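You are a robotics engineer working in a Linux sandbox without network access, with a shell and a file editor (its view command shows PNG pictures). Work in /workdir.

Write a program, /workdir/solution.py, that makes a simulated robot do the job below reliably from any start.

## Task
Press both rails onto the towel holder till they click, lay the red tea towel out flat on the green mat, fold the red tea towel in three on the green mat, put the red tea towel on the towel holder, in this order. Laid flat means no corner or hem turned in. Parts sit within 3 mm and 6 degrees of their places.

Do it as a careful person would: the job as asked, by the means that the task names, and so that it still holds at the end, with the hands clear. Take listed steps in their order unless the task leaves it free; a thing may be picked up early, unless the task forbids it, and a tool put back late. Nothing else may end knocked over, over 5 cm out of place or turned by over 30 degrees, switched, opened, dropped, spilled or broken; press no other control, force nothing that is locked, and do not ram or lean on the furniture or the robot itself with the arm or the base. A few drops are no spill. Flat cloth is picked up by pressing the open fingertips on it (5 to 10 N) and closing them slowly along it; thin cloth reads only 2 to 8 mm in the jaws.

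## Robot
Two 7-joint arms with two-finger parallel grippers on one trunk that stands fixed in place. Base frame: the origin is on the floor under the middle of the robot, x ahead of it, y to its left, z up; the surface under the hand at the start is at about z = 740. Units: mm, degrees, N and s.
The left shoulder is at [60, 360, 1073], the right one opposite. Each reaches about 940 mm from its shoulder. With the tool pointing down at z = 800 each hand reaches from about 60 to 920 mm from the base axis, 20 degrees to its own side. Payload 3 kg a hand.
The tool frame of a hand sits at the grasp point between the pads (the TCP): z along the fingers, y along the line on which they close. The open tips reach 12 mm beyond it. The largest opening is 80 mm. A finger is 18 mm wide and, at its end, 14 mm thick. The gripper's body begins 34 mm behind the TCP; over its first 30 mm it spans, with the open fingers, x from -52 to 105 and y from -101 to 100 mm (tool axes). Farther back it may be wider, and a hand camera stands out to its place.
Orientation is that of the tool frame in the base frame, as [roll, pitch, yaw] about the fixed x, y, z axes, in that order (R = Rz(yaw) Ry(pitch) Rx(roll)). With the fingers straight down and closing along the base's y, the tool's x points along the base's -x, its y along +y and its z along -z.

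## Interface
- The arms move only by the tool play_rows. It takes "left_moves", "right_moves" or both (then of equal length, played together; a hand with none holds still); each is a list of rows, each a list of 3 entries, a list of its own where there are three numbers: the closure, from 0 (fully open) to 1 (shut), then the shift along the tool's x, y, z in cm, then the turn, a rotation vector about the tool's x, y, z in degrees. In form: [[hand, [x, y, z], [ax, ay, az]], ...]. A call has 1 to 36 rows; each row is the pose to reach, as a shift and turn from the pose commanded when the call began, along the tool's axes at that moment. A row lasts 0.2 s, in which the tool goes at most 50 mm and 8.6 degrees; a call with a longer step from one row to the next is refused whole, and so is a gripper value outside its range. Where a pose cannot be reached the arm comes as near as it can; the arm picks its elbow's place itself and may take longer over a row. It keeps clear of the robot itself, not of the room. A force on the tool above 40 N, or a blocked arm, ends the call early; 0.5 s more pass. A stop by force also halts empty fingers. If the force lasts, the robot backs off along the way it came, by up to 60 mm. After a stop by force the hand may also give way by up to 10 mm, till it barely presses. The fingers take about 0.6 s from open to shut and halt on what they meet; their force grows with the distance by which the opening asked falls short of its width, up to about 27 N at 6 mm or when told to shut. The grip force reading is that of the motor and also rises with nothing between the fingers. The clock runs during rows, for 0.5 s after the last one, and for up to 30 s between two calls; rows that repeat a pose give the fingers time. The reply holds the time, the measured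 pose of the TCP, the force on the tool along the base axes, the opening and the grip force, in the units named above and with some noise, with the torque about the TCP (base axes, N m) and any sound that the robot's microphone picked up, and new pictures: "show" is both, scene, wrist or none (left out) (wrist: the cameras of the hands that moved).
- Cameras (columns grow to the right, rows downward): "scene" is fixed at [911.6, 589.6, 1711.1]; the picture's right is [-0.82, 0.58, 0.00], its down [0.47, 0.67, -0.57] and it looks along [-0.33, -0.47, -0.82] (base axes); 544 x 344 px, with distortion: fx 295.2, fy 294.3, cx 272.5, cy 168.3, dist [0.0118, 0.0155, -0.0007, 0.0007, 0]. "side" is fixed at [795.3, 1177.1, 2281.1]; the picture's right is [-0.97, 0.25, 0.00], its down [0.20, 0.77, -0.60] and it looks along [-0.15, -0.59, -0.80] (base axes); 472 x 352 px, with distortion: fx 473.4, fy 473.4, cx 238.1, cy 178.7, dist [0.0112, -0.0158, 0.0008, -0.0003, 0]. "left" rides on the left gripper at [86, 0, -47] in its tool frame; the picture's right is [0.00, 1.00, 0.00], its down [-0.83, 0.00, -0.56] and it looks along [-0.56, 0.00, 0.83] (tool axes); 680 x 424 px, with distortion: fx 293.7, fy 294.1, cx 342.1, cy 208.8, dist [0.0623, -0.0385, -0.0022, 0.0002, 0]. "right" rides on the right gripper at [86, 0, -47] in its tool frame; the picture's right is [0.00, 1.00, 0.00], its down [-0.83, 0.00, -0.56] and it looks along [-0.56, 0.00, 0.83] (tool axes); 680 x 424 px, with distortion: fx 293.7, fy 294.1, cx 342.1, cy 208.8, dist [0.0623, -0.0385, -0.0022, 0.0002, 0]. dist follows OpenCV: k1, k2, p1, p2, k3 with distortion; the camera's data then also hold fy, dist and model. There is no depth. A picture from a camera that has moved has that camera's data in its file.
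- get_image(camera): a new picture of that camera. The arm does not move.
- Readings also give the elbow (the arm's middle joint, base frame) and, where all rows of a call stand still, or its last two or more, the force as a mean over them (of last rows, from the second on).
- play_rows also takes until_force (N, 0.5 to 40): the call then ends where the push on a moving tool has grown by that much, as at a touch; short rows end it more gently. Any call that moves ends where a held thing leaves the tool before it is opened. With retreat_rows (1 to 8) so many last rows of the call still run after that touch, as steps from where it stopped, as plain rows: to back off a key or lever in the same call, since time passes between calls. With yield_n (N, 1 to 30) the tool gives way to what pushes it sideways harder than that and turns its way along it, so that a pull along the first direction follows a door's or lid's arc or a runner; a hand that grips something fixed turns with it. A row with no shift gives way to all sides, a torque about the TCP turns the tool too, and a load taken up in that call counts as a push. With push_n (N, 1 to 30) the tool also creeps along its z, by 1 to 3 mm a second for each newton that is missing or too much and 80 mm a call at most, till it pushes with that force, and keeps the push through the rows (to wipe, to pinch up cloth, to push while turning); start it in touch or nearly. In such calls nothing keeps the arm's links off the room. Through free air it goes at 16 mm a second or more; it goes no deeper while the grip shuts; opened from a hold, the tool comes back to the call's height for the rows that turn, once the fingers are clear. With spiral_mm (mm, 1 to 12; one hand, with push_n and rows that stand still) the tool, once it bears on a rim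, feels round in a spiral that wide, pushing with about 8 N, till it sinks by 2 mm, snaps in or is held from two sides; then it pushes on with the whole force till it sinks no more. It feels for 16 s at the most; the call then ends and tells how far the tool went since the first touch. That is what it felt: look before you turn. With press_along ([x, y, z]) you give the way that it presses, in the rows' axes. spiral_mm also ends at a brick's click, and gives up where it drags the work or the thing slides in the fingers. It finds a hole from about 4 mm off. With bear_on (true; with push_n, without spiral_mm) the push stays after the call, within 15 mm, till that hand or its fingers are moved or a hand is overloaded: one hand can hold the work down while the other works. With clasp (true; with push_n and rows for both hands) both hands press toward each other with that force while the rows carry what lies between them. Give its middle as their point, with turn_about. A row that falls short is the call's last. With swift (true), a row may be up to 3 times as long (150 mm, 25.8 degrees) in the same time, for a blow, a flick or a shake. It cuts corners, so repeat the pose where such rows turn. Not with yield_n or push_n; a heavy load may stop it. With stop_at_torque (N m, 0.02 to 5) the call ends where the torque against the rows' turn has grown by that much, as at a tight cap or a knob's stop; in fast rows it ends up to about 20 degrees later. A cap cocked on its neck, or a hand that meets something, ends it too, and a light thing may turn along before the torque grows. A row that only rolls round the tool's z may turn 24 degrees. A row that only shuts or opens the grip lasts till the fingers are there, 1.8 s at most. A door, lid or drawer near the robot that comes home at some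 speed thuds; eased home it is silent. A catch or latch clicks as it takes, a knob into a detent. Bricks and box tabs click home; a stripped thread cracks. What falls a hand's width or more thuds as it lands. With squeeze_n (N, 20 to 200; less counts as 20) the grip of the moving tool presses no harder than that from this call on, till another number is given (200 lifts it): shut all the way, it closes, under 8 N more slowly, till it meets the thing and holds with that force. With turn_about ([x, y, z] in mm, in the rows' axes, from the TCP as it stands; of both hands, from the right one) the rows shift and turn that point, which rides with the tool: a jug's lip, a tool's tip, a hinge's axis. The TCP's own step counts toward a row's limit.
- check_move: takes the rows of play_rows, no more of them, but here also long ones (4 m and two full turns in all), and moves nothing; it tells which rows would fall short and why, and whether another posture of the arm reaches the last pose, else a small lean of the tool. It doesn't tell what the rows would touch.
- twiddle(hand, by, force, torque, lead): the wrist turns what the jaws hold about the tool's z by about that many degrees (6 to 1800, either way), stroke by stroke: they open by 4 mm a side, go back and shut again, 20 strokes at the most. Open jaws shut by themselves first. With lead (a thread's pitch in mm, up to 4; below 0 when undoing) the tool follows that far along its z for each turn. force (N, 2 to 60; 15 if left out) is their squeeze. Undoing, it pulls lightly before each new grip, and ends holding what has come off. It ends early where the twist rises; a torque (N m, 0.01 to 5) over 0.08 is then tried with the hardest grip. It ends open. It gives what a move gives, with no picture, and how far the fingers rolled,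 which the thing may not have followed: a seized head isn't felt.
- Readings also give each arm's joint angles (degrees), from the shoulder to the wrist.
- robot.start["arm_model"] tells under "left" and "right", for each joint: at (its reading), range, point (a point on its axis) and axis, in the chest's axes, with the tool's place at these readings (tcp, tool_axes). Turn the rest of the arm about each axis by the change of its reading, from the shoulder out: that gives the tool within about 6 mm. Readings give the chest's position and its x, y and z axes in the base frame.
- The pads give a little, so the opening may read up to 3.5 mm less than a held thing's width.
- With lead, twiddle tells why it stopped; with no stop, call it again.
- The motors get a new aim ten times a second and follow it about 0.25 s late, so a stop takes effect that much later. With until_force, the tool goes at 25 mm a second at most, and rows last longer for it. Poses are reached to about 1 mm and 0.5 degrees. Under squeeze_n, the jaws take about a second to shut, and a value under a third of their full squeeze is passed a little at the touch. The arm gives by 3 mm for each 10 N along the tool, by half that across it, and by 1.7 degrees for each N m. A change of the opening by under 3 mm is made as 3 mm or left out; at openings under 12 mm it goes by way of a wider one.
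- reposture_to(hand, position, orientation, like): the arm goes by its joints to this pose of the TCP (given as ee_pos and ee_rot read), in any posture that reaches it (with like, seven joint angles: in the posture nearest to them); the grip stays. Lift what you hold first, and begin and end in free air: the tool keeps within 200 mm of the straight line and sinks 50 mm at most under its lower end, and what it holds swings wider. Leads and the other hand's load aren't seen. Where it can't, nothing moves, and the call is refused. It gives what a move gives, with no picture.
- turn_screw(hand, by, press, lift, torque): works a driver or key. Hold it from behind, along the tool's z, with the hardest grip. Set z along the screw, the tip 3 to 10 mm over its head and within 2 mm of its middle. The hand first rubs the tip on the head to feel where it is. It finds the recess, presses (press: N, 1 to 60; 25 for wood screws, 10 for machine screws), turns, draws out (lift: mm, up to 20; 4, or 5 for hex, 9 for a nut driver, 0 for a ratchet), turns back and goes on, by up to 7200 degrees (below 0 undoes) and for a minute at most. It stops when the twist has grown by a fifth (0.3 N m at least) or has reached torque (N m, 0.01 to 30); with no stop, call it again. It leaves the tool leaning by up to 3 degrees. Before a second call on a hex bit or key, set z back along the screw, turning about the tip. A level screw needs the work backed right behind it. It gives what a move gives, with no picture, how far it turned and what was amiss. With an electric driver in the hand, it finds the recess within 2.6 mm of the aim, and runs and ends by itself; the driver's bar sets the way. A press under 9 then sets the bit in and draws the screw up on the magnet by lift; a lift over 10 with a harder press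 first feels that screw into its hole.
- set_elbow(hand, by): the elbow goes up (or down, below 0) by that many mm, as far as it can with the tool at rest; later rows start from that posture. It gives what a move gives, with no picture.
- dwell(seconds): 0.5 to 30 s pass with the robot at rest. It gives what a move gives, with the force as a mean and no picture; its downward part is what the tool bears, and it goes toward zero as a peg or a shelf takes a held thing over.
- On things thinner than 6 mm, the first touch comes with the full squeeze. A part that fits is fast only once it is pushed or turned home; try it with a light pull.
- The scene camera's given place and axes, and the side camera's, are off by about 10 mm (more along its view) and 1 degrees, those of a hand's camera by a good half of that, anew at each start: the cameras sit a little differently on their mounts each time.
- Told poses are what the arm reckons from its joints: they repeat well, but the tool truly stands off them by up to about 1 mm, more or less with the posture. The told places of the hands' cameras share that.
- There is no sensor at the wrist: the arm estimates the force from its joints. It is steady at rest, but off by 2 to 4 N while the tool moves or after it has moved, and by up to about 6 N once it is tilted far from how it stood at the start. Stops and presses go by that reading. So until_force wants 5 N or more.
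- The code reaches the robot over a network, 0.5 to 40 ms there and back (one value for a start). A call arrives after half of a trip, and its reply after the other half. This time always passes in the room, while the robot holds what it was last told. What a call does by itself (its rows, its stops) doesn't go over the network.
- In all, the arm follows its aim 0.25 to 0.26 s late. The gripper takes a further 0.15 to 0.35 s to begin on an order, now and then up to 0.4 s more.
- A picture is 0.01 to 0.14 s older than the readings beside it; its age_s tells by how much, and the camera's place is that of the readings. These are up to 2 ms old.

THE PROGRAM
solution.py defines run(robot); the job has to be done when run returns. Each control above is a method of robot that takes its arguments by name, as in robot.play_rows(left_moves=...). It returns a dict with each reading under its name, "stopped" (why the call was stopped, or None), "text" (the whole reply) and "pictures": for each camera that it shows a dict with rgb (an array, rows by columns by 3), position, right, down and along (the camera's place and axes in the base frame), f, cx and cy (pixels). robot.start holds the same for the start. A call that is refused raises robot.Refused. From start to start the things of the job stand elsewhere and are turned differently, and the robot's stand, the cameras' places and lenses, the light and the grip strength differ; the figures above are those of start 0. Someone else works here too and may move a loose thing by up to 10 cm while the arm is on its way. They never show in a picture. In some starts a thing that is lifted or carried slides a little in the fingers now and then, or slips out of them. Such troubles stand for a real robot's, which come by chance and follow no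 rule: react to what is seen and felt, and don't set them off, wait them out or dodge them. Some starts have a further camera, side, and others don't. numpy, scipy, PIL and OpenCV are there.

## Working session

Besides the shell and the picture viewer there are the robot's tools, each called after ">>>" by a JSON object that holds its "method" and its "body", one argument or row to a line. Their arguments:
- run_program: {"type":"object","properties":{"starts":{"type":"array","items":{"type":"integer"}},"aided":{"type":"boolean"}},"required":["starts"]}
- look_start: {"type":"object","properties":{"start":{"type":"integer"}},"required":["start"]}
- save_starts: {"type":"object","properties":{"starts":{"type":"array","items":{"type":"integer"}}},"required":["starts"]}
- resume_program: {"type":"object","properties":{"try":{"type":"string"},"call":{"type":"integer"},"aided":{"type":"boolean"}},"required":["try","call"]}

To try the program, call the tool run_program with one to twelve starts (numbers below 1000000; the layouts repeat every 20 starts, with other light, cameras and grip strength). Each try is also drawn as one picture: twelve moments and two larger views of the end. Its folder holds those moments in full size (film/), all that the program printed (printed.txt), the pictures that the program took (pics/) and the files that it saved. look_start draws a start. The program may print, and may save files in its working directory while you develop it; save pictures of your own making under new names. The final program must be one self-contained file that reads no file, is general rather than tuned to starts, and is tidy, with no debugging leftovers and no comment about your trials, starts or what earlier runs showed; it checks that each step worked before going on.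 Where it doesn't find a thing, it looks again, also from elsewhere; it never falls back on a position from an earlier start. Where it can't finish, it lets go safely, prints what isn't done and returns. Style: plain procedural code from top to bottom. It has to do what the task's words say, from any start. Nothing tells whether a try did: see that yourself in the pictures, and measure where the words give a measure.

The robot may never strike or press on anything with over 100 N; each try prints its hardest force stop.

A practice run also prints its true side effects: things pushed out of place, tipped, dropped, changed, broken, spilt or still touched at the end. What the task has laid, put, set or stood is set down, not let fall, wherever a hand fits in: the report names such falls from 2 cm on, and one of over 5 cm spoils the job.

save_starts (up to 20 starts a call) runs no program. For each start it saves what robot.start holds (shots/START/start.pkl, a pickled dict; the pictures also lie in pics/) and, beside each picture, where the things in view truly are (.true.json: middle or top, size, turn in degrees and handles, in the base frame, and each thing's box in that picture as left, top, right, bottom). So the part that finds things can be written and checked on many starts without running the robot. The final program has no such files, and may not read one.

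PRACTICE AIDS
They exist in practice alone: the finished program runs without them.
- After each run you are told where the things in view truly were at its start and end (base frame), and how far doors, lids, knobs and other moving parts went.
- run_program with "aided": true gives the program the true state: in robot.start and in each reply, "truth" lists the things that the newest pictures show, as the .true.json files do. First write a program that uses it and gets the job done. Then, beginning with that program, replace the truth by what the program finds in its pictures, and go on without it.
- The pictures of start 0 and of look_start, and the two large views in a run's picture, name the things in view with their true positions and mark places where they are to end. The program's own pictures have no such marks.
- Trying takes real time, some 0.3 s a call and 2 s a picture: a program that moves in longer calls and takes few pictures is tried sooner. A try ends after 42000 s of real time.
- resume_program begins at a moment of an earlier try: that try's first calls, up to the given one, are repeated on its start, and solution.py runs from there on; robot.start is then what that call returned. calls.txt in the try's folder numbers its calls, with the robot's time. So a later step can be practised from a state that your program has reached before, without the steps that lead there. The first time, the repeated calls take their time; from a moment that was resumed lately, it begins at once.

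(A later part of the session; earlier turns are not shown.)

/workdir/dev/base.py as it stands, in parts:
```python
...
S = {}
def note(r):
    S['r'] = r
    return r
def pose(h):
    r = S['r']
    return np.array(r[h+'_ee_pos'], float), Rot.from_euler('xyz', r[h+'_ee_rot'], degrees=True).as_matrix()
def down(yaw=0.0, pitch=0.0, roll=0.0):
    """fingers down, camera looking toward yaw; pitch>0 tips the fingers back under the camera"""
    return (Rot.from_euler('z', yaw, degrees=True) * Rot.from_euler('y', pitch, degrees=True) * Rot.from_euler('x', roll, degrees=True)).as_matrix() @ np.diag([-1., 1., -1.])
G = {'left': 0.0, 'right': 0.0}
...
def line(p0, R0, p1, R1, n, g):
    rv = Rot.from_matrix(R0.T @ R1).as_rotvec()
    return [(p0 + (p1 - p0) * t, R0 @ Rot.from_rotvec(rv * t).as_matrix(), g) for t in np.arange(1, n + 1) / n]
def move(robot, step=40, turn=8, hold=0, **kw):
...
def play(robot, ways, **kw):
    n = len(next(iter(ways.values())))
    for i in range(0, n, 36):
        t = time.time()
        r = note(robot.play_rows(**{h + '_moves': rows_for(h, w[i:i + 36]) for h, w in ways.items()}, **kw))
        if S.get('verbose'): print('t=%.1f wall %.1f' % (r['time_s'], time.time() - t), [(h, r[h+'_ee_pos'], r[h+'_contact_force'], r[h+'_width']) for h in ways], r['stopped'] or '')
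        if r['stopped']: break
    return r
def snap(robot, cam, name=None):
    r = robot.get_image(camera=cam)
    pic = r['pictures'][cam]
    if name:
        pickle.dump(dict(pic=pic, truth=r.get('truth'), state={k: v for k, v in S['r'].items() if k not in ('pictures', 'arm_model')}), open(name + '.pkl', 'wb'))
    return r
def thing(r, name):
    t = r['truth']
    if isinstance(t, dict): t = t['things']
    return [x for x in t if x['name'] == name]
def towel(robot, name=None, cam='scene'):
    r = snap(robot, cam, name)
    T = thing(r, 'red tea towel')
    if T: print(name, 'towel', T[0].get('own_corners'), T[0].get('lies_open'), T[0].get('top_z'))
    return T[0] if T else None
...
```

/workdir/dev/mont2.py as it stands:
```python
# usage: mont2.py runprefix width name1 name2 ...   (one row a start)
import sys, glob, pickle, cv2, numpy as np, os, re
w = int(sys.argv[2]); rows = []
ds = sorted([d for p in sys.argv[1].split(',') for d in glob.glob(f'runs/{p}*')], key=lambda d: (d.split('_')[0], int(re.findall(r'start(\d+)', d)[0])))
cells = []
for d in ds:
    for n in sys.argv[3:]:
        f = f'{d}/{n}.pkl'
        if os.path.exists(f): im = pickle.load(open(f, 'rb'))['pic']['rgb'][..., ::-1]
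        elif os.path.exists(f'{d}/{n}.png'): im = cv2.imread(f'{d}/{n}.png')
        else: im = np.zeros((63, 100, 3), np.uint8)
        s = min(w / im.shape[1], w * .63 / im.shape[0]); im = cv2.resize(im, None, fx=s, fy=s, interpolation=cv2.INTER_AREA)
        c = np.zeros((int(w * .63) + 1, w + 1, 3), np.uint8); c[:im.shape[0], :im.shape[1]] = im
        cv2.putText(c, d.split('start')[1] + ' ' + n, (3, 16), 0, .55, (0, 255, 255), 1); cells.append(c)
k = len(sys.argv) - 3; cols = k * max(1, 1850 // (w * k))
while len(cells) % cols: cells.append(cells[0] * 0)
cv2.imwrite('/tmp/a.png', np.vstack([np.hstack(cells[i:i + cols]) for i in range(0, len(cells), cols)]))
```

View /tmp/a.png

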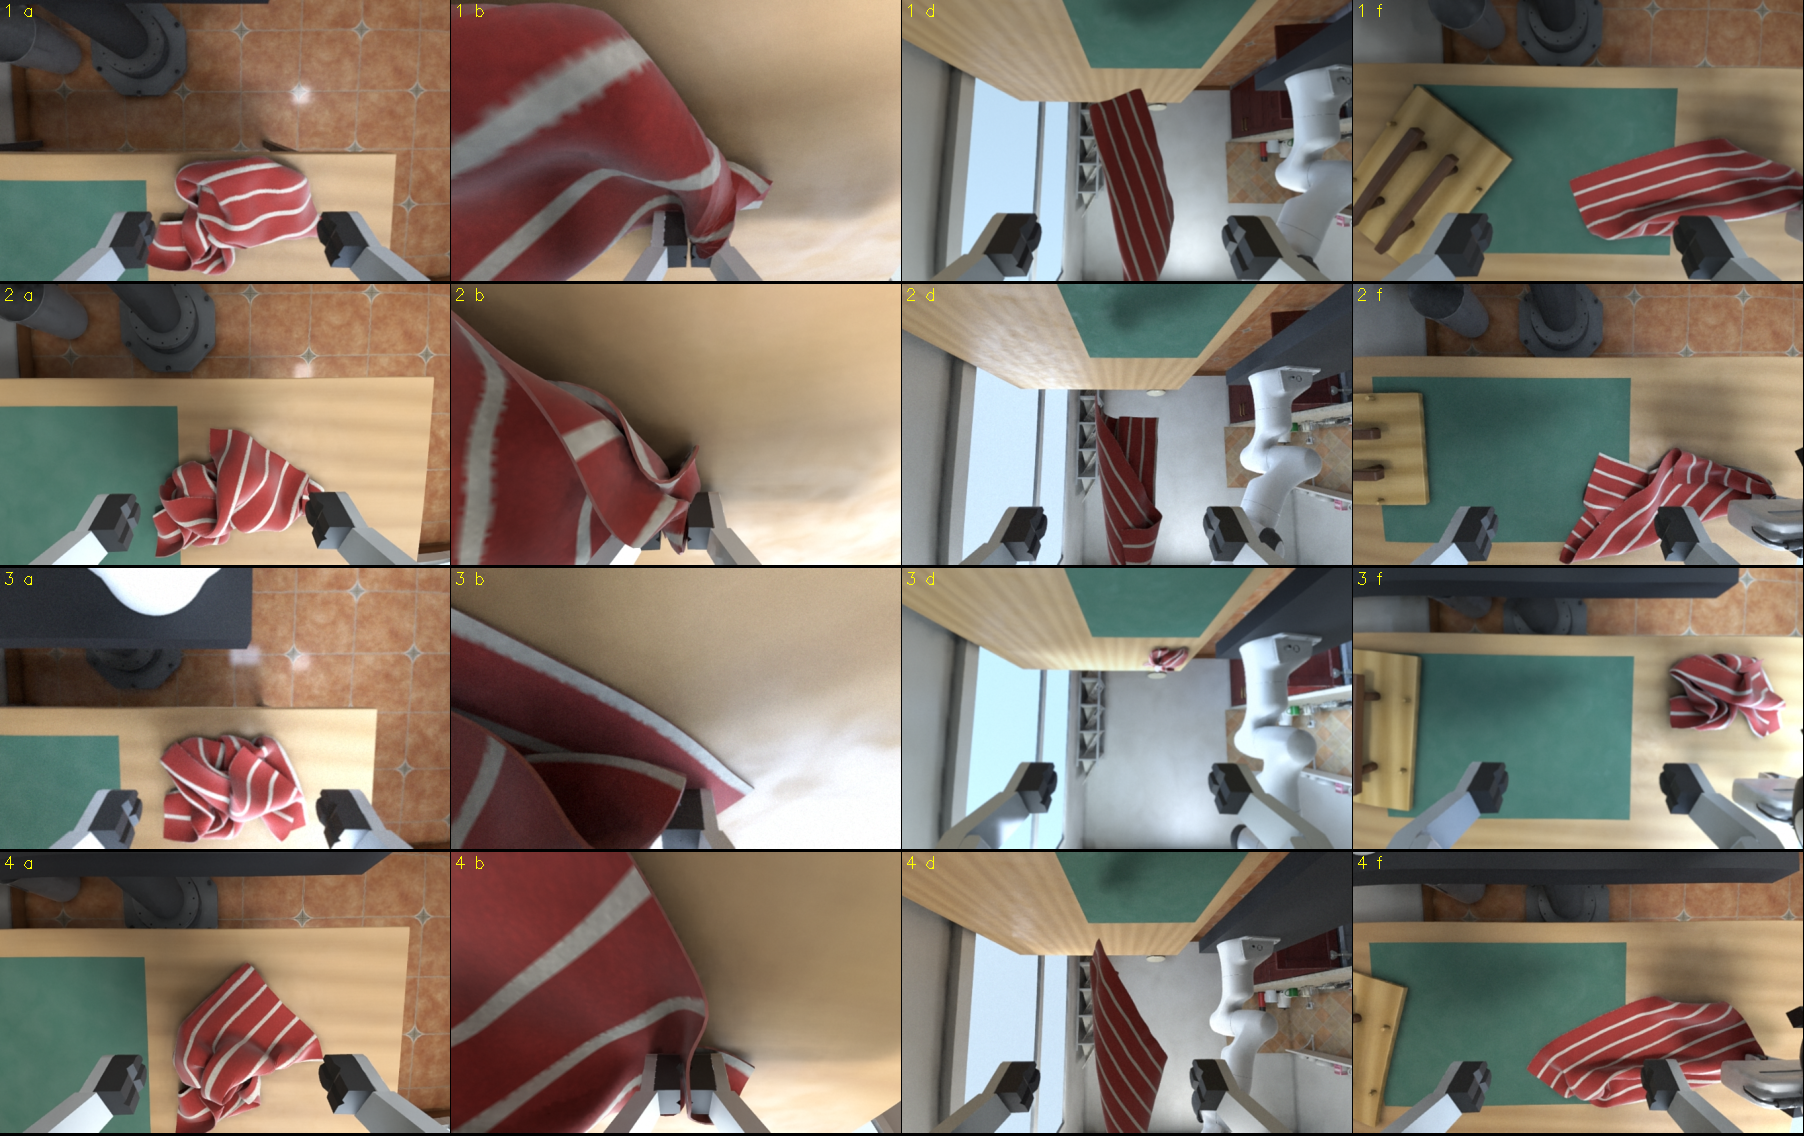

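```bash
cd /workdir; cat > dev/cam.py <<'EOF'
import numpy as np, cv2, pickle
def proj(pic, P):
    P = np.asarray(P, float).reshape(-1, 3)
    A = np.array([pic['right'], pic['down'], pic['along']], float)
    q = (P - pic['position']) @ A.T
    x, y = q[:, 0] / q[:, 2], q[:, 1] / q[:, 2]
    k1, k2, p1, p2, k3 = pic['dist']; r2 = x * x + y * y
    s = 1 + k1 * r2 + k2 * r2 ** 2 + k3 * r2 ** 3
    return np.c_[pic['f'] * (x * s + 2 * p1 * x * y + p2 * (r2 + 2 * x * x)) + pic['cx'], pic['fy'] * (y * s + p1 * (r2 + 2 * y * y) + 2 * p2 * x * y) + pic['cy']]
def load(f): return pickle.load(open(f, 'rb'))
EOF
python3 - <<'EOF'
import sys; sys.path.insert(0,'dev')
from cam import *
ims=[]
for s,n in [(1,'f'),(2,'f'),(4,'f'),(4,'a'),(1,'d'),(4,'d')]:
    d=load(f'runs/004_start{s}/{n}.pkl'); im=d['pic']['rgb'][...,::-1].copy()
    T=[t for t in d['truth'] if t['name']=='red tea towel'][0]
    for i,u in enumerate(proj(d['pic'],T['own_corners'])):
        cv2.circle(im,tuple(u.astype(int)),4,(0,255,0),1); cv2.putText(im,str(i),tuple(u.astype(int)+5),0,.5,(0,255,255),1)
    ims.append(im)
cv2.imwrite('/tmp/a.png',np.vstack([np.hstack(ims[i:i+2]) for i in (0,2,4)]))
EOF
```

```text
(no output)
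```

View /tmp/a.png

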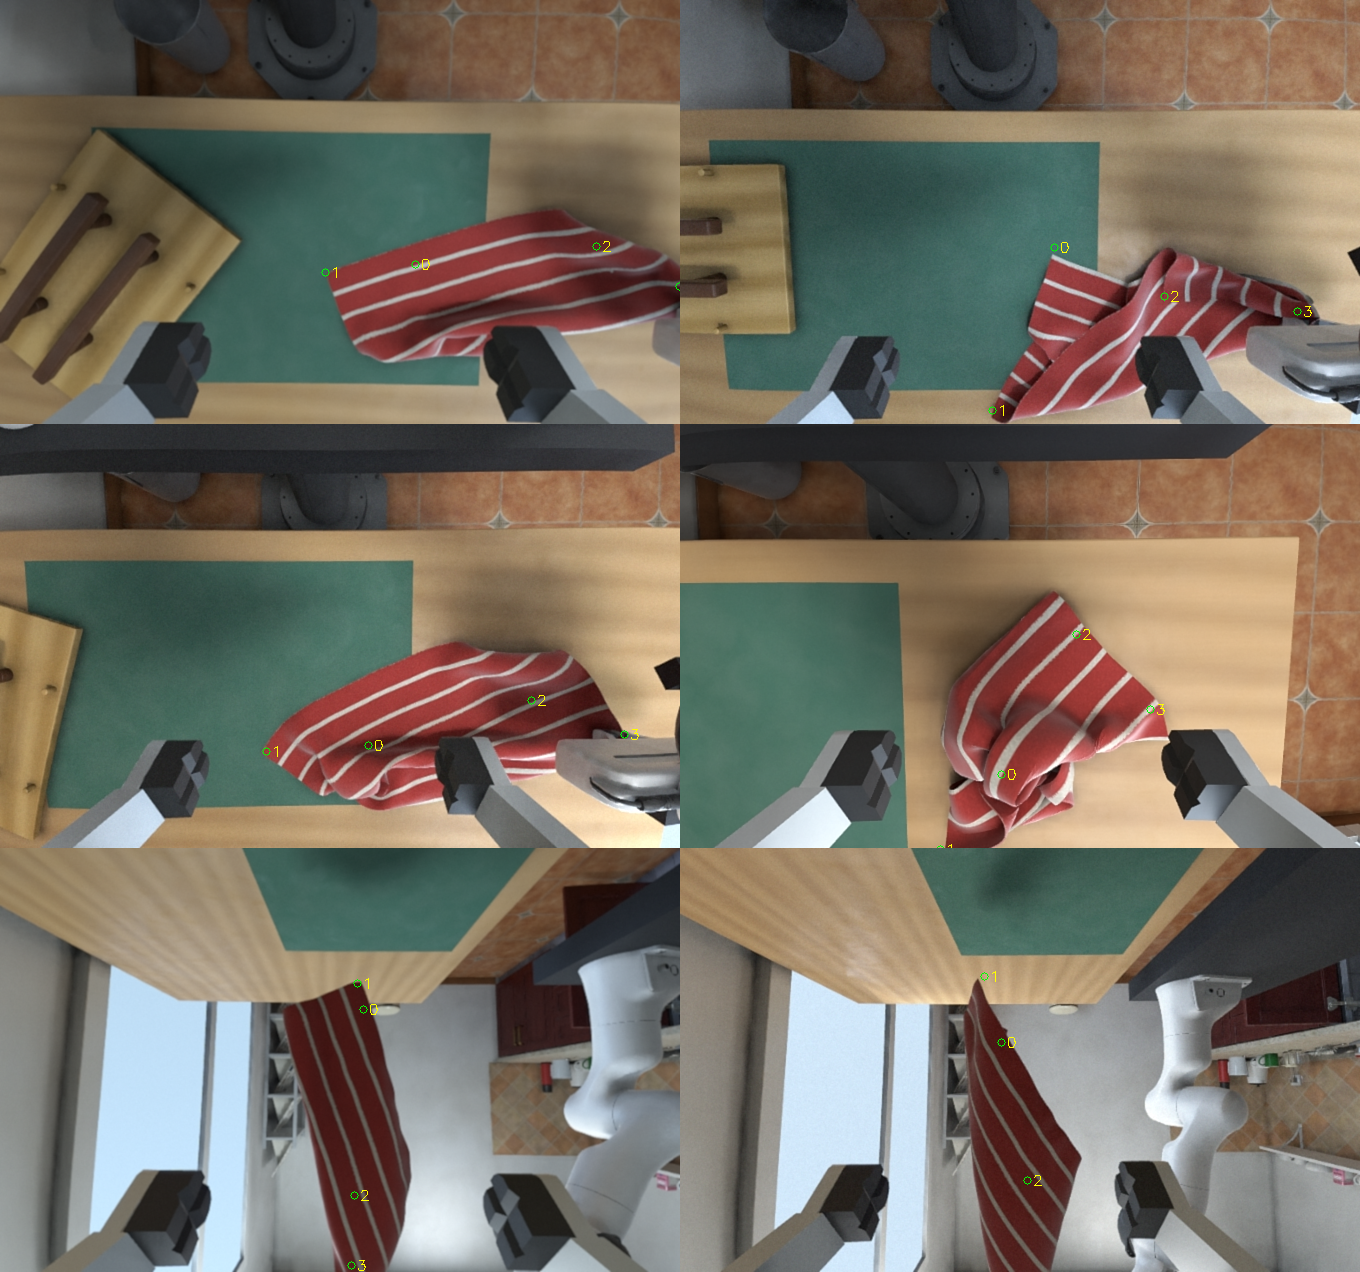

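```bash
cd /workdir; cat dev/cam.py | grep -v '^import' >> dev/base.py; cat >> dev/base.py <<'EOF'
def unit(v): v = np.asarray(v, float); return v / np.linalg.norm(v)
def ang(v): return np.degrees(np.arctan2(v[1], v[0]))
def dirv(a): return np.array([np.cos(np.radians(a)), np.sin(np.radians(a))])
def path(robot, step=40, turn=8, hold=0, **kw):
    """each hand: list of (p, R[, g]) of equal length"""
    goals = {h: kw.pop(h) for h in ('left', 'right') if h in kw}
    cur = {h: pose(h) for h in goals}; ways = {h: [] for h in goals}
    for k in range(len(next(iter(goals.values())))):
        n = 1
        for h, gs in goals.items():
            g = gs[k]; p0, R0 = cur[h]
            n = max(n, int(np.ceil(np.linalg.norm(np.array(g[0]) - p0) / step)), int(np.ceil(np.degrees(Rot.from_matrix(R0.T @ g[1]).magnitude()) / turn)))
        for h, gs in goals.items():
            g = gs[k]
            if len(g) > 2: G[h] = g[2]
            ways[h] += line(*cur[h], np.array(g[0], float), g[1], n, G[h]); cur[h] = (np.array(g[0], float), g[1])
    for h in ways: ways[h] += [ways[h][-1]] * hold
    return play(robot, ways, **kw)
X0, Y0, RES = 150, -750, 2.0
def ortho(pic, z=742):
    xs = X0 + RES * np.arange(450); ys = Y0 + RES * np.arange(800)
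    P = np.stack([*np.meshgrid(xs, ys, indexing='ij'), np.full((450, 800), z)], -1).reshape(-1, 3)
    uv = proj(pic, P); d = (P - pic['position']) @ pic['along']; rr = np.linalg.norm(P - pic['position'], axis=1)
    uv[d < .55 * rr] = -9
    uv = uv.reshape(450, 800, 2).astype(np.float32)
    return cv2.remap(pic['rgb'], uv[..., 0], uv[..., 1], cv2.INTER_LINEAR)
def redmask(im):
    f = cv2.GaussianBlur(im.astype(np.float32), (0, 0), .7) + 1
    r, g, b = f[..., 0], f[..., 1], f[..., 2]
    m = ((g < .58 * r) & (g - b < .12 * r) & (r > 30)).astype(np.uint8)
    m = cv2.morphologyEx(m, cv2.MORPH_CLOSE, cv2.getStructuringElement(cv2.MORPH_ELLIPSE, (9, 9)))
    m = cv2.morphologyEx(m, cv2.MORPH_OPEN, np.ones((2, 2)))
    return m
def cloth_points(pic, xmin):
    m = redmask(ortho(pic)); m[:int((xmin - X0) / RES)] = 0
    n, lab, st, _ = cv2.connectedComponentsWithStats(m)
    k = 1 + np.argmax(st[1:, 4])
    i, j = np.nonzero(lab == k)
    return np.c_[X0 + RES * i, Y0 + RES * j]
def tip_of(pts, away):
    s = pts @ away; tip = pts[s > s.max() - 2].mean(0)
    near = pts[np.linalg.norm(pts - tip, axis=1) < 50]
    return tip, unit(near.mean(0) - tip)
def over(xy, yaw, height, pitch=30):
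    """tool pose with the camera looking at xy from that height above the table"""
    R = down(yaw, pitch); al = R @ np.array([-.56, 0, .83]); up = R @ np.array([.83, 0, .56])
    look = unit(al + .15 * up)
    cam = np.array([xy[0], xy[1], 740.]) + look * height / look[2]
    return cam - R @ np.array([86., 0, -47]), R
def nearest_yaw(a, want, period=180): return (a - want + period / 2) % period - period / 2 + want
def pinch(robot, h, xy, yaw, width=32, push=8, n=4):
    g = 1 - width / 80
    R = down(yaw)
    path(robot, **{h: [([xy[0], xy[1], 830], R, g), ([xy[0], xy[1], 790], R, g), ([xy[0], xy[1], 765], R, g), ([xy[0], xy[1], 755], R, g)]}, step=48)
    p, _ = pose(h)
    r = play(robot, {h: [(p, R, g)] * 2 + [(p, R, g + (1 - g) * (i + 1) / n) for i in range(n)] + [(p, R, 1)] * 2}, push_n=push)
    G[h] = 1
    print('pinched', h, r[h + '_width'], r[h + '_grip_force'], r[h+'_ee_pos'], 'yaw %.0f' % yaw)
    return r[h + '_width'] > 0.6
def release(robot, h, width=40, up=80):
    p, R = pose(h); g = 1 - width / 80
    play(robot, {h: [(p, R, g)] * 3 + [(p + [0, 0, up * t], R, g) for t in (.25, .6, 1)]}); G[h] = g
EOF
cat dev/base.py > solution.py; cat >> solution.py <<'EOF'
def grab_tip(robot, h, guess, away, want, name, xmin, inset=35):
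    for k in range(2):
        move(robot, **{h: (*over(guess, want, 280), 0)}, step=48)
        r = snap(robot, h, name + str(k))
        pts = cloth_points(r['pictures'][h], xmin)
        if np.ndim(away) == 0: pts = pts[np.linalg.norm(pts - guess, axis=1) < 90]; aw = dirv(away)
        else: aw = away
        tip, d = tip_of(pts, aw)
        T = thing(r, 'red tea towel')[0]; C = np.array(T['own_corners'])
        print(name, 'tip', tip.round(), 'dir %.0f' % ang(d), 'true corner dist', np.linalg.norm(C[:, :2] - tip, axis=1).round(), T['lies_open'])
        if pinch(robot, h, tip + d * (inset + 8 * k), nearest_yaw(ang(d), want)): return True
        release(robot, h)
    raise SystemExit
def run(robot):
  try:
    note(robot.start)
    T = thing(robot.start, 'red tea towel')[0]; M = thing(robot.start, 'green mat')[0]
    c = np.array(T['centre']); m = np.array(M['top']); xmin = m[0] - 205
    xw = min(m[0], 520)
    move(robot, left=over(c, 0, 300), step=48)
    pts = cloth_points(snap(robot, 'left', 'a')['pictures']['left'], xmin)
    c = pts.mean(0); far = pts[np.argmax(np.linalg.norm(pts - c, axis=1) + .3 * (pts[:, 1] - c[1]))]
    tip, d = tip_of(pts, unit(far - c))
    if not pinch(robot, 'left', tip + d * 40, nearest_yaw(ang(d), -30), width=45): return
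    p, R = pose('left')
    path(robot, left=[(p + [0, 0, 150], R), ([xw, 150, 1270], down(-90, -30)), ([xw, -20, 1270], down(-90, -30)), ([xw, 500, 860], down(-90))], step=45)
    grab_tip(robot, 'right', np.array([xw, 130]), np.array([0, -1.]), 80, 'b', xmin)
    release(robot, 'left')
    p, R = pose('right')
    path(robot, right=[(p + [0, 0, 100], R), ([xw, 220, 1280], down(70, -35)), ([xw, 220, 1290], down(70, -35)), ([xw, -250, 900], down(90))],
         left=[([xw, 550, 1000], down(-80, 30), 0)] * 4, step=45)
    grab_tip(robot, 'left', np.array([xw, 150]), np.array([0, 1.]), -80, 'c', xmin)
    p, R = pose('left'); q, Q = pose('right')
    yc = m[1] + 150; w = 220
    def both(x, z, w, a=90): return ([x, yc + w, z], down(-a)), ([x, yc - w, z], down(a))
    L, Rr = zip(((p + [0, 0, 80], R), (q, Q)), both(m[0] + 60, 1060, w - 30), both(m[0] + 140, 1060, w))
    r = path(robot, left=L, right=Rr, step=40, hold=2); print(r['left_contact_force'], r['right_contact_force'], r['left_width'], r['right_width'])
    towel(robot, 'd')
    L, Rr = zip(both(m[0] - 110, 800, w), both(m[0] - 140, 765, w))
    r = path(robot, left=L, right=Rr, step=35)
    release(robot, 'left')
    move(robot, left=(*over([m[0], yc + 70], 0, 380), 0), step=48)
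    T = towel(robot, 'e', 'left'); C = np.array(T['own_corners'])[:, :2]
    q, Q = pose('right'); a = np.argmin(np.linalg.norm(C - q[:2], axis=1))
    D = C[[3, 2, 1, 0][a]]
    grab_tip(robot, 'left', D, 10., -20, 'f', xmin)
    p, R = pose('left'); yc = m[1] + 80; w = 195
    L, Rr = zip(((p + [0, 0, 80], R), (q + [0, 0, 80], Q)), both(m[0] + 60, 1080, w - 30, 45), both(m[0] + 160, 1060, w, 45))
    r = path(robot, left=L, right=Rr, step=40, hold=2); print(r['left_contact_force'], r['right_contact_force'], r['left_width'], r['right_width'])
    towel(robot, 'g')
    L, Rr = zip(both(m[0] - 85, 790, w, 45), both(m[0] - 115, 758, w, 45))
    r = path(robot, left=L, right=Rr, step=35)
    release(robot, 'left'); release(robot, 'right')
    move(robot, left=(*over([m[0], yc], 0, 380), 0), right=([m[0]-50, -350, 1000], down(0)), step=48)
    towel(robot, 'h', 'left')
  except SystemExit: print('gave up')
EOF
```

```text
(no output)
```

>>> {"method": "run_program", "body": {
  "starts": [0,1,2,3,4,5,6,7],
  "aided": true
}}

```text
start 0: the program ran to its end; ended at 74 s after 27 calls; force stops 0; side effects: th towel is still touched; picture: runs/005_start0/film.png
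truly, at the start (base frame, mm): towel holder middle [476.0, -335.0, 754.0], turned 130.0 degrees; side rail middle [453.0, -307.0, 778.0], turned 130.0 degrees; side rail middle [499.0, -363.0, 778.0], turned 130.0 degrees; red tea towel middle [442.0, 367.0, 762.0], its own corners [[473.0, 348.0, 741.0], [506.0, 261.0, 742.0], [362.0, 409.0, 741.0], [508.0, 469.0, 742.0]], 21% lying open; green mat top [470.0, -5.0, 740.0], turned -90.0 degrees; towel holder top [476.0, -335.0, 754.0], turned 130.0 degrees
truly, at the end (base frame, mm): towel holder middle [476.0, -335.0, 754.0], turned 130.0 degrees; side rail middle [453.0, -307.0, 778.0], turned 130.0 degrees; side rail middle [499.0, -363.0, 778.0], turned 130.0 degrees; red tea towel middle [457.0, -119.0, 786.0], its own corners [[490.0, -99.0, 741.0], [497.0, -234.0, 786.0], [481.0, -68.0, 741.0], [403.0, 72.0, 749.0]], 26% lying open; green mat top [470.0, -5.0, 740.0], turned -90.0 degrees; towel holder top [476.0, -335.0, 754.0], turned 130.0 degrees
pinched left 0.7 0.1 [476.8, 441.6, 754.6] yaw 39
b tip [500. 272.] dir 113 true corner dist [ 81.  13. 205. 208.] 0.22
pinched right 0.0 21.9 [488.4, 304.4, 759.7] yaw 113
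b tip [494. 268.] dir 112 true corner dist [ 81.  12. 204. 213.] 0.23
pinched right 2.0 27.1 [478.6, 308.1, 760.0] yaw 112
c tip [393.  60.] dir -58 true corner dist [187. 310. 159.  17.] 0.25
pinched left 0.0 19.0 [411.1, 28.8, 755.4] yaw -58
c tip [400.  54.] dir -56 true corner dist [179. 302. 150.  21.] 0.24
pinched left 0.0 2.6 [424.0, 18.0, 755.0] yaw -56
gave up

start 1: the program ran to its end; ended at 47 s after 15 calls; force stops 0; side effects: th towel is still touched; picture: runs/005_start1/film.png
truly, at the start (base frame, mm): towel holder middle [644.0, -203.0, 754.0], turned -129.0 degrees; side rail middle [621.0, -231.0, 778.0], turned -129.0 degrees; side rail middle [666.0, -175.0, 778.0], turned -129.0 degrees; red tea towel middle [497.0, 426.0, 763.0], its own corners [[532.0, 392.0, 741.0], [559.0, 303.0, 766.0], [416.0, 449.0, 741.0], [535.0, 562.0, 741.0]], 25% lying open; green mat top [620.0, 45.0, 740.0], turned -90.0 degrees; towel holder top [644.0, -203.0, 754.0], turned -129.0 degrees
truly, at the end (base frame, mm): towel holder middle [644.0, -203.0, 754.0], turned -129.0 degrees; side rail middle [621.0, -231.0, 778.0], turned -129.0 degrees; side rail middle [666.0, -175.0, 778.0], turned -129.0 degrees; red tea towel middle [513.0, 336.0, 775.0], its own corners [[490.0, 242.0, 741.0], [481.0, 115.0, 743.0], [574.0, 441.0, 741.0], [537.0, 522.0, 791.0]], 30% lying open; green mat top [620.0, 45.0, 740.0], turned -90.0 degrees
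pinched left 3.0 10.5 [515.2, 539.7, 754.5] yaw -115
b tip [492. 114.] dir 82 true corner dist [125.   4. 337. 410.] 0.3
pinched right 0.0 25.9 [497.3, 148.5, 753.9] yaw 82
b tip [496. 110.] dir 80 true corner dist [130.   1. 340. 414.] 0.3
pinched right 0.0 8.0 [503.3, 153.0, 754.1] yaw 80
gave up

start 2: the program ran to its end; ended at 47 s after 15 calls; force stops 0; side effects: th towel is still touched; picture: runs/005_start2/film.png
truly, at the start (base frame, mm): towel holder middle [544.0, -363.0, 754.0], turned 1.0 degrees; side rail middle [580.0, -362.0, 778.0], turned 1.0 degrees; side rail middle [508.0, -364.0, 778.0], turned 1.0 degrees; red tea towel middle [531.0, 269.0, 763.0], its own corners [[555.0, 244.0, 741.0], [612.0, 171.0, 765.0], [433.0, 248.0, 741.0], [553.0, 396.0, 741.0]], 23% lying open; green mat top [570.0, -55.0, 740.0], turned -90.0 degrees; towel holder top [544.0, -363.0, 754.0], turned 1.0 degrees
truly, at the end (base frame, mm): towel holder middle [544.0, -363.0, 754.0], turned 1.0 degrees; side rail middle [580.0, -362.0, 778.0], turned 1.0 degrees; side rail middle [508.0, -364.0, 778.0], turned 1.0 degrees; red tea towel middle [518.0, 345.0, 765.0], its own corners [[531.0, 251.0, 741.0], [565.0, 115.0, 742.0], [433.0, 418.0, 742.0], [508.0, 517.0, 838.0]], 39% lying open; green mat top [570.0, -55.0, 740.0], turned -90.0 degrees; towel holder top [544.0, -363.0, 754.0], turned 1.0 degrees
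pinched left 6.7 9.8 [524.4, 379.5, 755.5] yaw -111
b tip [573. 136.] dir 115 true corner dist [137.  12. 310. 387.] 0.38
pinched right 0.0 9.2 [560.2, 168.6, 754.1] yaw 115
b tip [568. 130.] dir 117 true corner dist [130.  12. 317. 392.] 0.39
pinched right 0.0 18.5 [549.3, 169.0, 754.0] yaw 117
gave up

start 3: the program ran to its end; ended at 75 s after 22 calls; force stops 0; side effects: th towel is still touched; picture: runs/005_start3/film.png
truly, at the start (base frame, mm): towel holder middle [451.0, -245.0, 754.0], turned -96.0 degrees; side rail middle [448.0, -280.0, 778.0], turned -96.0 degrees; side rail middle [455.0, -209.0, 778.0], turned -96.0 degrees; red tea towel middle [369.0, 459.0, 761.0], its own corners [[396.0, 440.0, 741.0], [440.0, 370.0, 763.0], [303.0, 479.0, 786.0], [434.0, 582.0, 741.0]], 22% lying open; green mat top [470.0, 45.0, 740.0], turned -90.0 degrees
truly, at the end (base frame, mm): towel holder middle [451.0, -245.0, 754.0], turned -96.0 degrees; side rail middle [448.0, -280.0, 778.0], turned -96.0 degrees; side rail middle [455.0, -209.0, 778.0], turned -96.0 degrees; red tea towel middle [489.0, -64.0, 772.0], its own corners [[464.0, -290.0, 884.0], [460.0, -103.0, 746.0], [463.0, 181.0, 743.0], [466.0, 3.0, 741.0]], 42% lying open; green mat top [470.0, 45.0, 740.0], turned -90.0 degrees; towel holder top [451.0, -245.0, 754.0], turned -96.0 degrees
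pinched left 2.9 7.0 [419.0, 545.4, 754.8] yaw 59
b tip [463. 160.] dir 102 true corner dist [ 44.  14. 259. 320.] 0.37
pinched right 6.8 2.9 [455.0, 195.7, 754.9] yaw 102
c tip [463. 184.] dir -66 true corner dist [473. 287.   6. 179.] 0.42
pinched left 0.0 7.7 [477.0, 150.7, 754.1] yaw -66
c tip [473. 184.] dir -67 true corner dist [474. 287.   6. 181.] 0.42
pinched left 0.0 21.2 [491.8, 142.7, 753.9] yaw -67
gave up

start 4: the program ran to its end; ended at 88 s after 27 calls; force stops 0; side effects: th towel is still touched; picture: runs/005_start4/film.png
truly, at the start (base frame, mm): towel holder middle [503.0, -437.0, 754.0], turned 73.0 degrees; side rail middle [514.0, -403.0, 778.0], turned 73.0 degrees; side rail middle [492.0, -471.0, 778.0], turned 73.0 degrees; red tea towel middle [451.0, 271.0, 762.0], its own corners [[490.0, 251.0, 741.0], [549.0, 195.0, 766.0], [346.0, 327.0, 741.0], [422.0, 402.0, 741.0]], 25% lying open; green mat top [470.0, -105.0, 740.0], turned -90.0 degrees; towel holder top [503.0, -437.0, 754.0], turned 73.0 degrees
truly, at the end (base frame, mm): towel holder middle [503.0, -437.0, 754.0], turned 73.0 degrees; side rail middle [514.0, -403.0, 778.0], turned 73.0 degrees; side rail middle [492.0, -471.0, 778.0], turned 73.0 degrees; red tea towel middle [434.0, -123.0, 776.0], its own corners [[454.0, -295.0, 756.0], [482.0, -330.0, 804.0], [469.0, -2.0, 741.0], [486.0, 104.0, 741.0]], 45% lying open; green mat top [470.0, -105.0, 740.0], turned -90.0 degrees
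pinched left 2.5 5.5 [411.7, 387.3, 754.7] yaw 51
b tip [429. 118.] dir 68 true corner dist [145.  62. 433. 357.] 0.41
pinched right 0.0 14.1 [442.6, 151.6, 755.0] yaw 68
b tip [404. 122.] dir 53 true corner dist [166.  55. 440. 356.] 0.41
pinched right 2.2 24.2 [430.3, 157.5, 755.3] yaw 53
c tip [475. 110.] dir -121 true corner dist [433. 443. 114.  16.] 0.4
pinched left 0.0 11.3 [456.9, 77.9, 753.8] yaw -121
c tip [476. 110.] dir -122 true corner dist [415. 442. 113.  14.] 0.43
pinched left 0.0 9.5 [454.6, 72.7, 754.1] yaw -122
gave up

start 5: the program ran to its end; ended at 41 s after 15 calls; force stops 0; side effects: th towel is still touched; picture: runs/005_start5/film.png
truly, at the start (base frame, mm): towel holder middle [527.0, -388.0, 754.0], turned 176.0 degrees; side rail middle [491.0, -385.0, 778.0], turned 176.0 degrees; side rail middle [563.0, -391.0, 778.0], turned 176.0 degrees; red tea towel middle [495.0, 332.0, 767.0], its own corners [[516.0, 312.0, 741.0], [574.0, 243.0, 767.0], [432.0, 313.0, 743.0], [506.0, 478.0, 741.0]], 20% lying open; green mat top [520.0, -55.0, 740.0], turned -90.0 degrees; towel holder top [527.0, -388.0, 754.0], turned 176.0 degrees
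truly, at the end (base frame, mm): towel holder middle [527.0, -388.0, 754.0], turned 176.0 degrees; side rail middle [491.0, -385.0, 778.0], turned 176.0 degrees; side rail middle [563.0, -391.0, 778.0], turned 176.0 degrees; red tea towel middle [511.0, 316.0, 769.0], its own corners [[565.0, 220.0, 741.0], [470.0, 91.0, 741.0], [568.0, 482.0, 741.0], [483.0, 511.0, 791.0]], 37% lying open; green mat top [520.0, -55.0, 740.0], turned -90.0 degrees; towel holder top [527.0, -388.0, 754.0], turned 176.0 degrees
pinched left 7.0 11.5 [517.3, 438.0, 754.9] yaw -94
b tip [478.  94.] dir 71 true corner dist [153.   4. 396. 416.] 0.37
pinched right 0.0 12.0 [490.3, 128.6, 754.5] yaw 71
b tip [473.  96.] dir 68 true corner dist [154.   6. 398. 415.] 0.37
pinched right 0.0 18.2 [489.5, 136.9, 754.6] yaw 68
gave up

start 6: the program ran to its end; ended at 65 s after 21 calls; force stops 0; side effects: th towel is still touched; picture: runs/005_start6/film.png
truly, at the start (base frame, mm): towel holder middle [619.0, -375.0, 754.0], turned 7.0 degrees; side rail middle [654.0, -371.0, 778.0], turned 7.0 degrees; side rail middle [583.0, -379.0, 778.0], turned 7.0 degrees; red tea towel middle [620.0, 274.0, 760.0], its own corners [[651.0, 249.0, 741.0], [679.0, 159.0, 764.0], [536.0, 316.0, 742.0], [695.0, 393.0, 741.0]], 23% lying open; green mat top [620.0, -105.0, 740.0], turned -90.0 degrees; towel holder top [619.0, -375.0, 754.0], turned 7.0 degrees
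truly, at the end (base frame, mm): towel holder middle [619.0, -375.0, 754.0], turned 7.0 degrees; side rail middle [654.0, -371.0, 778.0], turned 7.0 degrees; side rail middle [583.0, -379.0, 778.0], turned 7.0 degrees; red tea towel middle [502.0, -113.0, 777.0], its own corners [[561.0, -203.0, 741.0], [550.0, -262.0, 834.0], [544.0, -28.0, 741.0], [492.0, 91.0, 742.0]], 35% lying open; green mat top [620.0, -105.0, 740.0], turned -90.0 degrees; towel holder top [619.0, -375.0, 754.0], turned 7.0 degrees
pinched left 3.4 10.1 [683.4, 346.8, 755.0] yaw -115
b tip [468. 120.] dir 65 true corner dist [154.  13. 329. 429.] 0.34
pinched right 1.5 27.5 [482.5, 153.4, 754.7] yaw 65
c tip [480.  88.] dir -110 true corner dist [302. 357. 133.   8.] 0.35
pinched left 0.0 10.0 [469.3, 53.9, 754.2] yaw -110
c tip [485.  88.] dir -111 true corner dist [301. 357. 131.   7.] 0.35
pinched left 0.0 14.4 [470.1, 47.0, 754.2] yaw -111
gave up

start 7: the program ran to its end; ended at 99 s after 37 calls; force stops 0; side effects: th towel is still touched; picture: runs/005_start7/film.png
truly, at the start (base frame, mm): towel holder middle [583.0, -304.0, 754.0], turned 60.0 degrees; side rail middle [601.0, -273.0, 778.0], turned 60.0 degrees; side rail middle [565.0, -335.0, 778.0], turned 60.0 degrees; red tea towel middle [558.0, 433.0, 764.0], its own corners [[584.0, 412.0, 741.0], [638.0, 341.0, 762.0], [479.0, 461.0, 772.0], [617.0, 555.0, 743.0]], 20% lying open; green mat top [570.0, 45.0, 740.0], turned -90.0 degrees; towel holder top [583.0, -304.0, 754.0], turned 60.0 degrees
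truly, at the end (base frame, mm): towel holder middle [583.0, -304.0, 754.0], turned 60.0 degrees; side rail middle [601.0, -273.0, 778.0], turned 60.0 degrees; side rail middle [565.0, -335.0, 778.0], turned 60.0 degrees; red tea towel middle [479.0, 187.0, 744.0], its own corners [[452.0, -32.0, 756.0], [613.0, 91.0, 743.0], [404.0, 437.0, 742.0], [633.0, 308.0, 743.0]], 59% lying open; green mat top [570.0, 45.0, 740.0], turned -90.0 degrees; towel holder top [583.0, -304.0, 754.0], turned 60.0 degrees
pinched left 2.2 34.0 [601.9, 526.0, 755.0] yaw 56
b tip [547. 166.] dir 113 true corner dist [ 49.   6. 252. 359.] 0.4
pinched right 3.8 4.1 [535.5, 197.9, 755.5] yaw 113
c tip [499. 150.] dir -68 true corner dist [413. 296.  39.  97.] 0.34
pinched left 0.0 21.8 [511.7, 117.3, 754.9] yaw -68
c tip [528. 148.] dir -121 true corner dist [409. 288.   7.  83.] 0.34
pinched left 1.7 33.9 [506.4, 110.2, 754.6] yaw -121
[0.5, -1.8, -0.5] [0.9, 2.8, -1.0] 1.7 2.2
d towel [[730.0, -31.0, 1017.0], [716.0, 110.0, 857.0], [704.0, 447.0, 972.0], [707.0, 303.0, 842.0]] 0.15 1063.0
e towel [[452.0, -32.0, 756.0], [613.0, 91.0, 743.0], [388.0, 429.0, 741.0], [625.0, 297.0, 741.0]] 0.58 764.0
f tip [619. 307.] dir -164 true corner dist [378. 216. 261.  12.] 0.58
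pinched left 0.0 23.6 [586.9, 296.8, 754.2] yaw 16
f tip [621. 314.] dir -161 true corner dist [385. 223. 244.  12.] 0.58
pinched left 0.0 27.1 [581.4, 299.9, 754.0] yaw 19
gave up
```

```bash
cd /workdir; python3 dev/mont2.py 005 370 a b0 b1 c0 e; cat runs/005_start7/calls.txt | tr '\n' ';'
```

```text
1 1.5 s play_rows;2 1.5 s get_image;3 4.5 s play_rows;4 12.0 s play_rows;5 19.8 s play_rows;6 21.5 s play_rows;7 24.4 s play_rows;8 24.4 s get_image;9 27.1 s play_rows;10 35.3 s play_rows;11 37.4 s play_rows;12 43.7 s play_rows;13 46.2 s play_rows;14 46.3 s get_image;15 48.5 s play_rows;16 51.6 s play_rows;17 54.5 s play_rows;18 56.1 s play_rows;19 56.1 s get_image;20 58.7 s play_rows;21 62.4 s play_rows;22 66.3 s play_rows;23 66.3 s get_image;24 69.5 s play_rows;25 71.8 s play_rows;26 74.8 s play_rows;27 74.9 s get_image;28 76.2 s play_rows;29 76.2 s get_image;30 78.6 s play_rows;31 85.9 s play_rows;32 88.6 s play_rows;33 90.5 s play_rows;34 90.5 s get_image;35 93.1 s play_rows;36 95.8 s play_rows;37 98.7 s play_rows;
```

View /tmp/a.png

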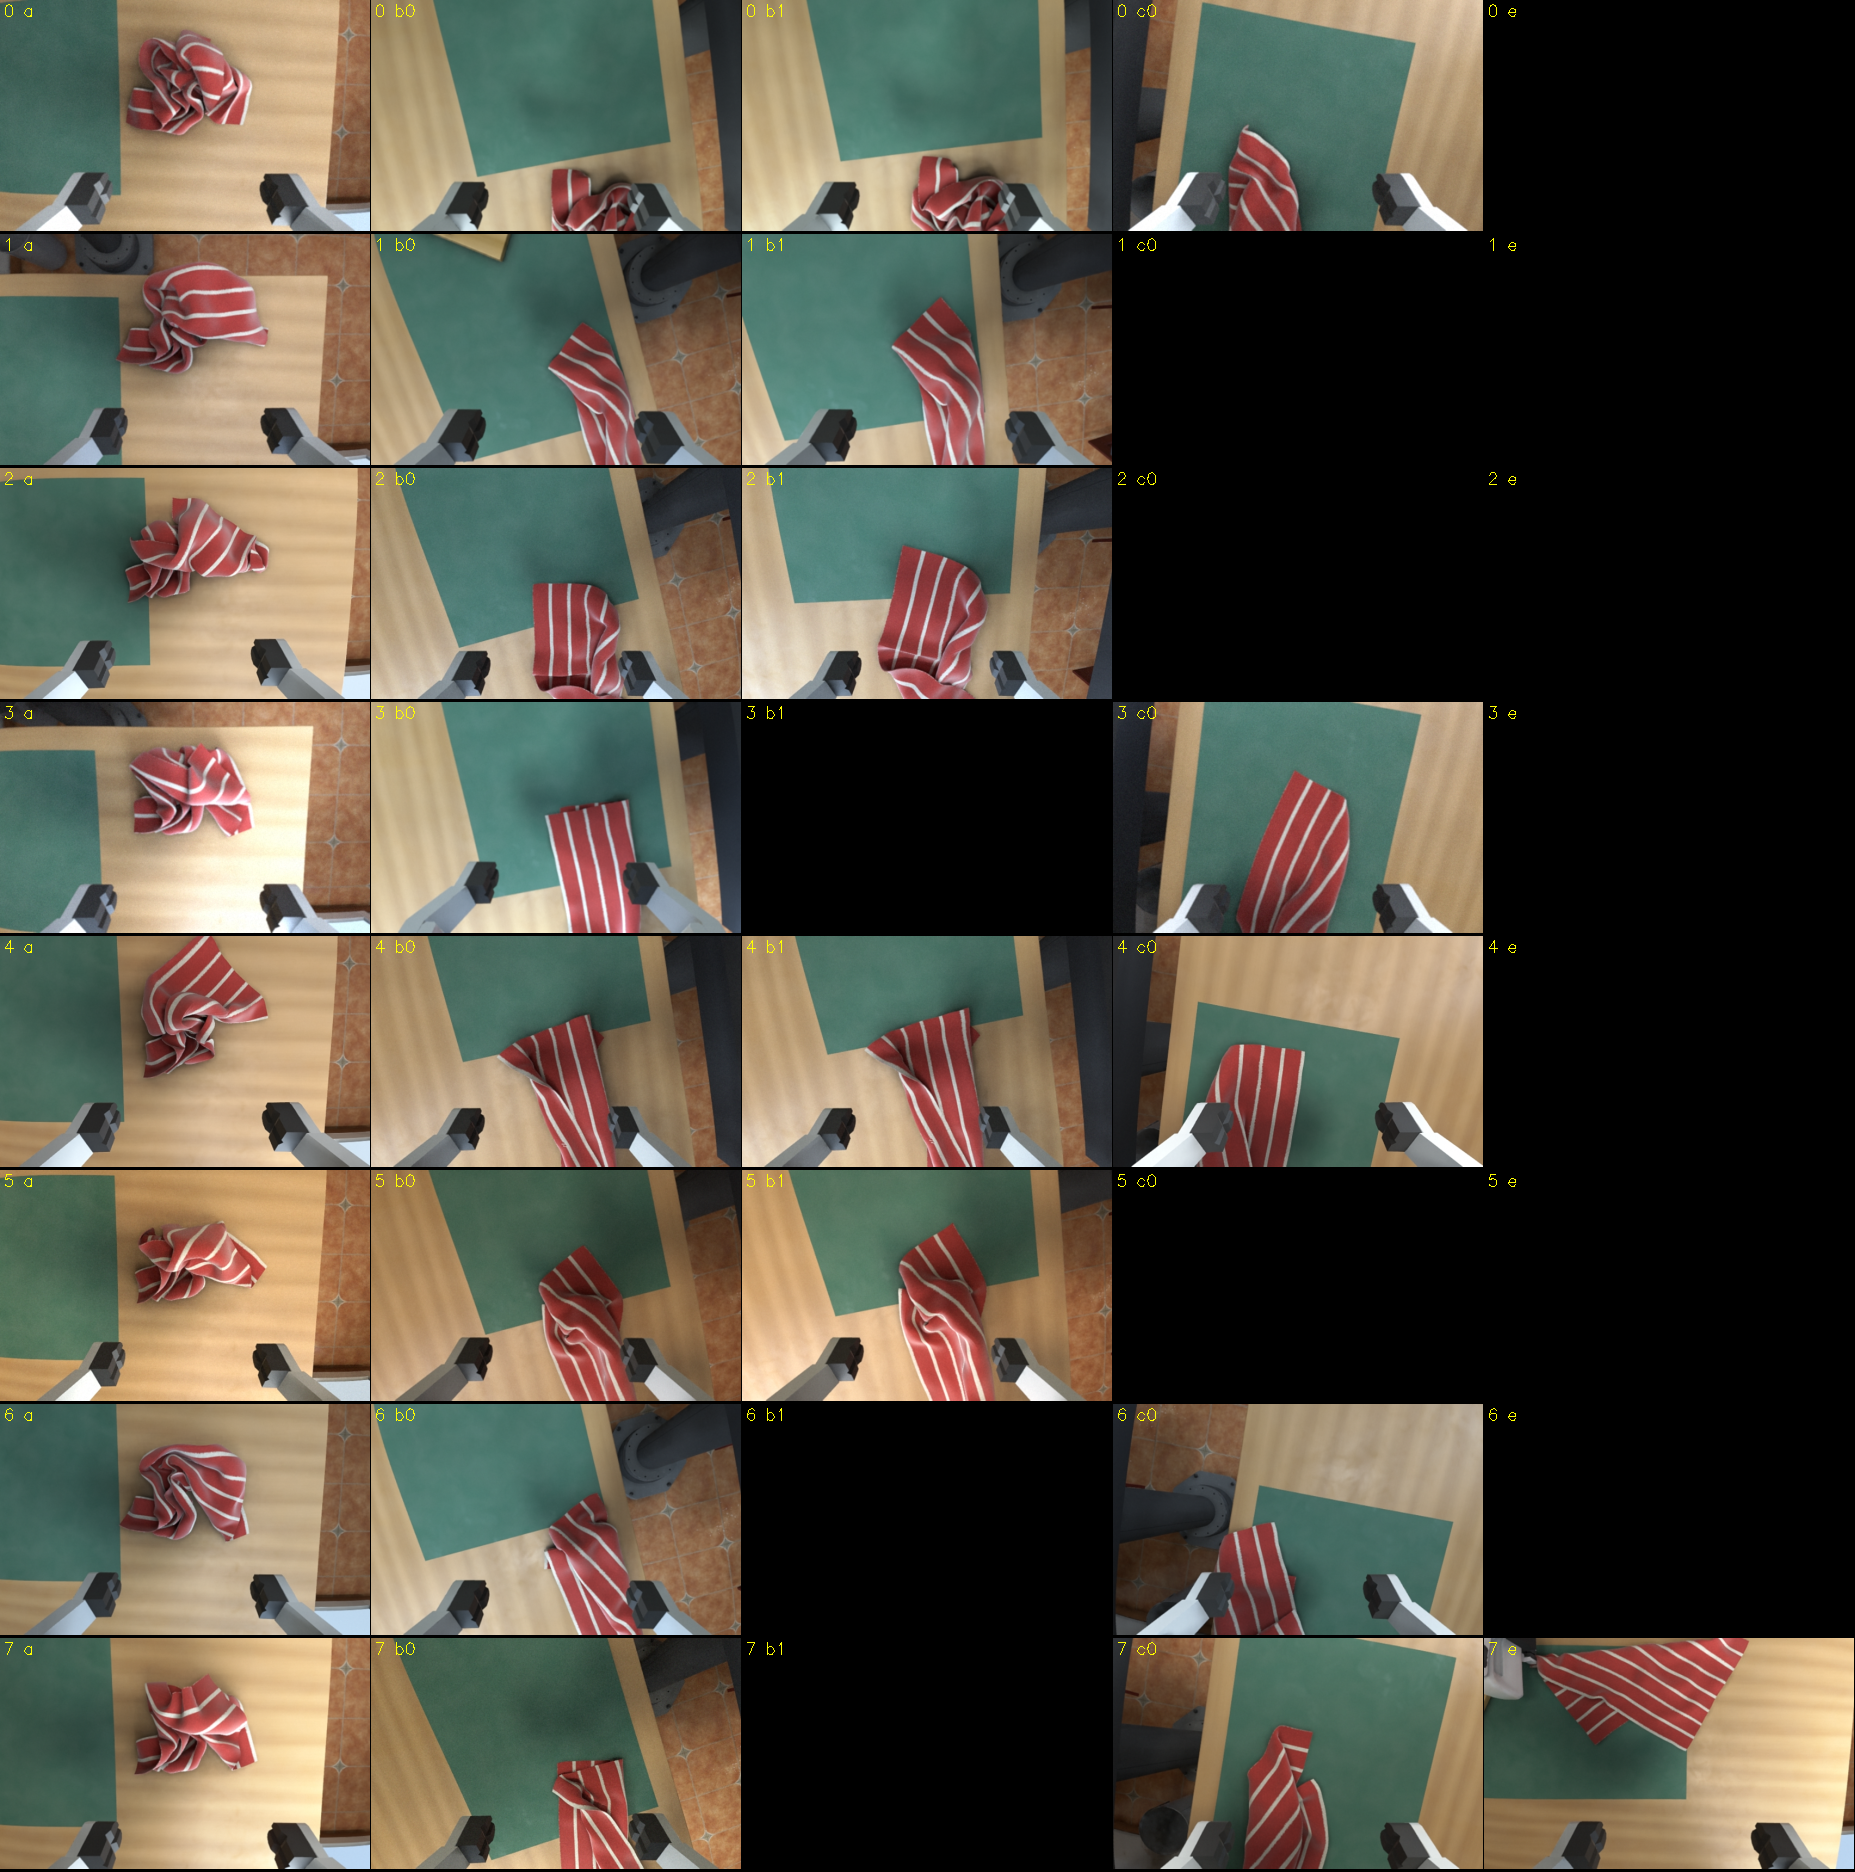

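```bash
cd /workdir; cat dev/base.py > solution.py; cat >> solution.py <<'EOF'
def run(robot):
    note(robot.start); G['right'] = 1
    m = np.array([570, 45.])
    for k, (w, inset, n) in enumerate([(50, 40, 6), (65, 45, 8), (80, 50, 10)]):
        T = towel(robot, 'e%d' % k, 'left'); C = np.array(T['own_corners'])[:, :2]
        d = unit(unit(C[2] - C[3]) + unit(C[0] - C[3]))
        t = S['r']['time_s']
        ok = pinch(robot, 'left', C[3] + d * inset, nearest_yaw(ang(d), 0), width=w, n=n)
        print(w, inset, S['r']['time_s'] - t, S['r']['text'][:300])
        snap(robot, 'left', 'p%d' % k)
        if ok: break
        release(robot, 'left')
    def both(x, z, w, a=90): return ([x, yc + w, z], down(-a)), ([x, yc - w, z], down(a))
    p, R = pose('left'); q, Q = pose('right'); yc = m[1] + 120; w = 190
    L, Rr = zip(((p + [0, 0, 80], R), (q + [0, 0, 80], Q)), both(m[0] + 60, 1080, w - 30, 45), both(m[0] + 160, 1060, w, 45))
    r = path(robot, left=L, right=Rr, step=40, hold=2); print(r['left_contact_force'], r['right_contact_force'], r['left_width'], r['right_width'])
    towel(robot, 'g')
    L, Rr = zip(both(m[0] - 85, 790, w, 45), both(m[0] - 115, 758, w, 45))
    r = path(robot, left=L, right=Rr, step=35)
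    release(robot, 'left'); release(robot, 'right')
    move(robot, left=(*over([m[0], yc], 0, 380), 0), right=([m[0]-50, -350, 1000], down(0)), step=48)
    towel(robot, 'h', 'left')
EOF
```

```text
(no output)
```

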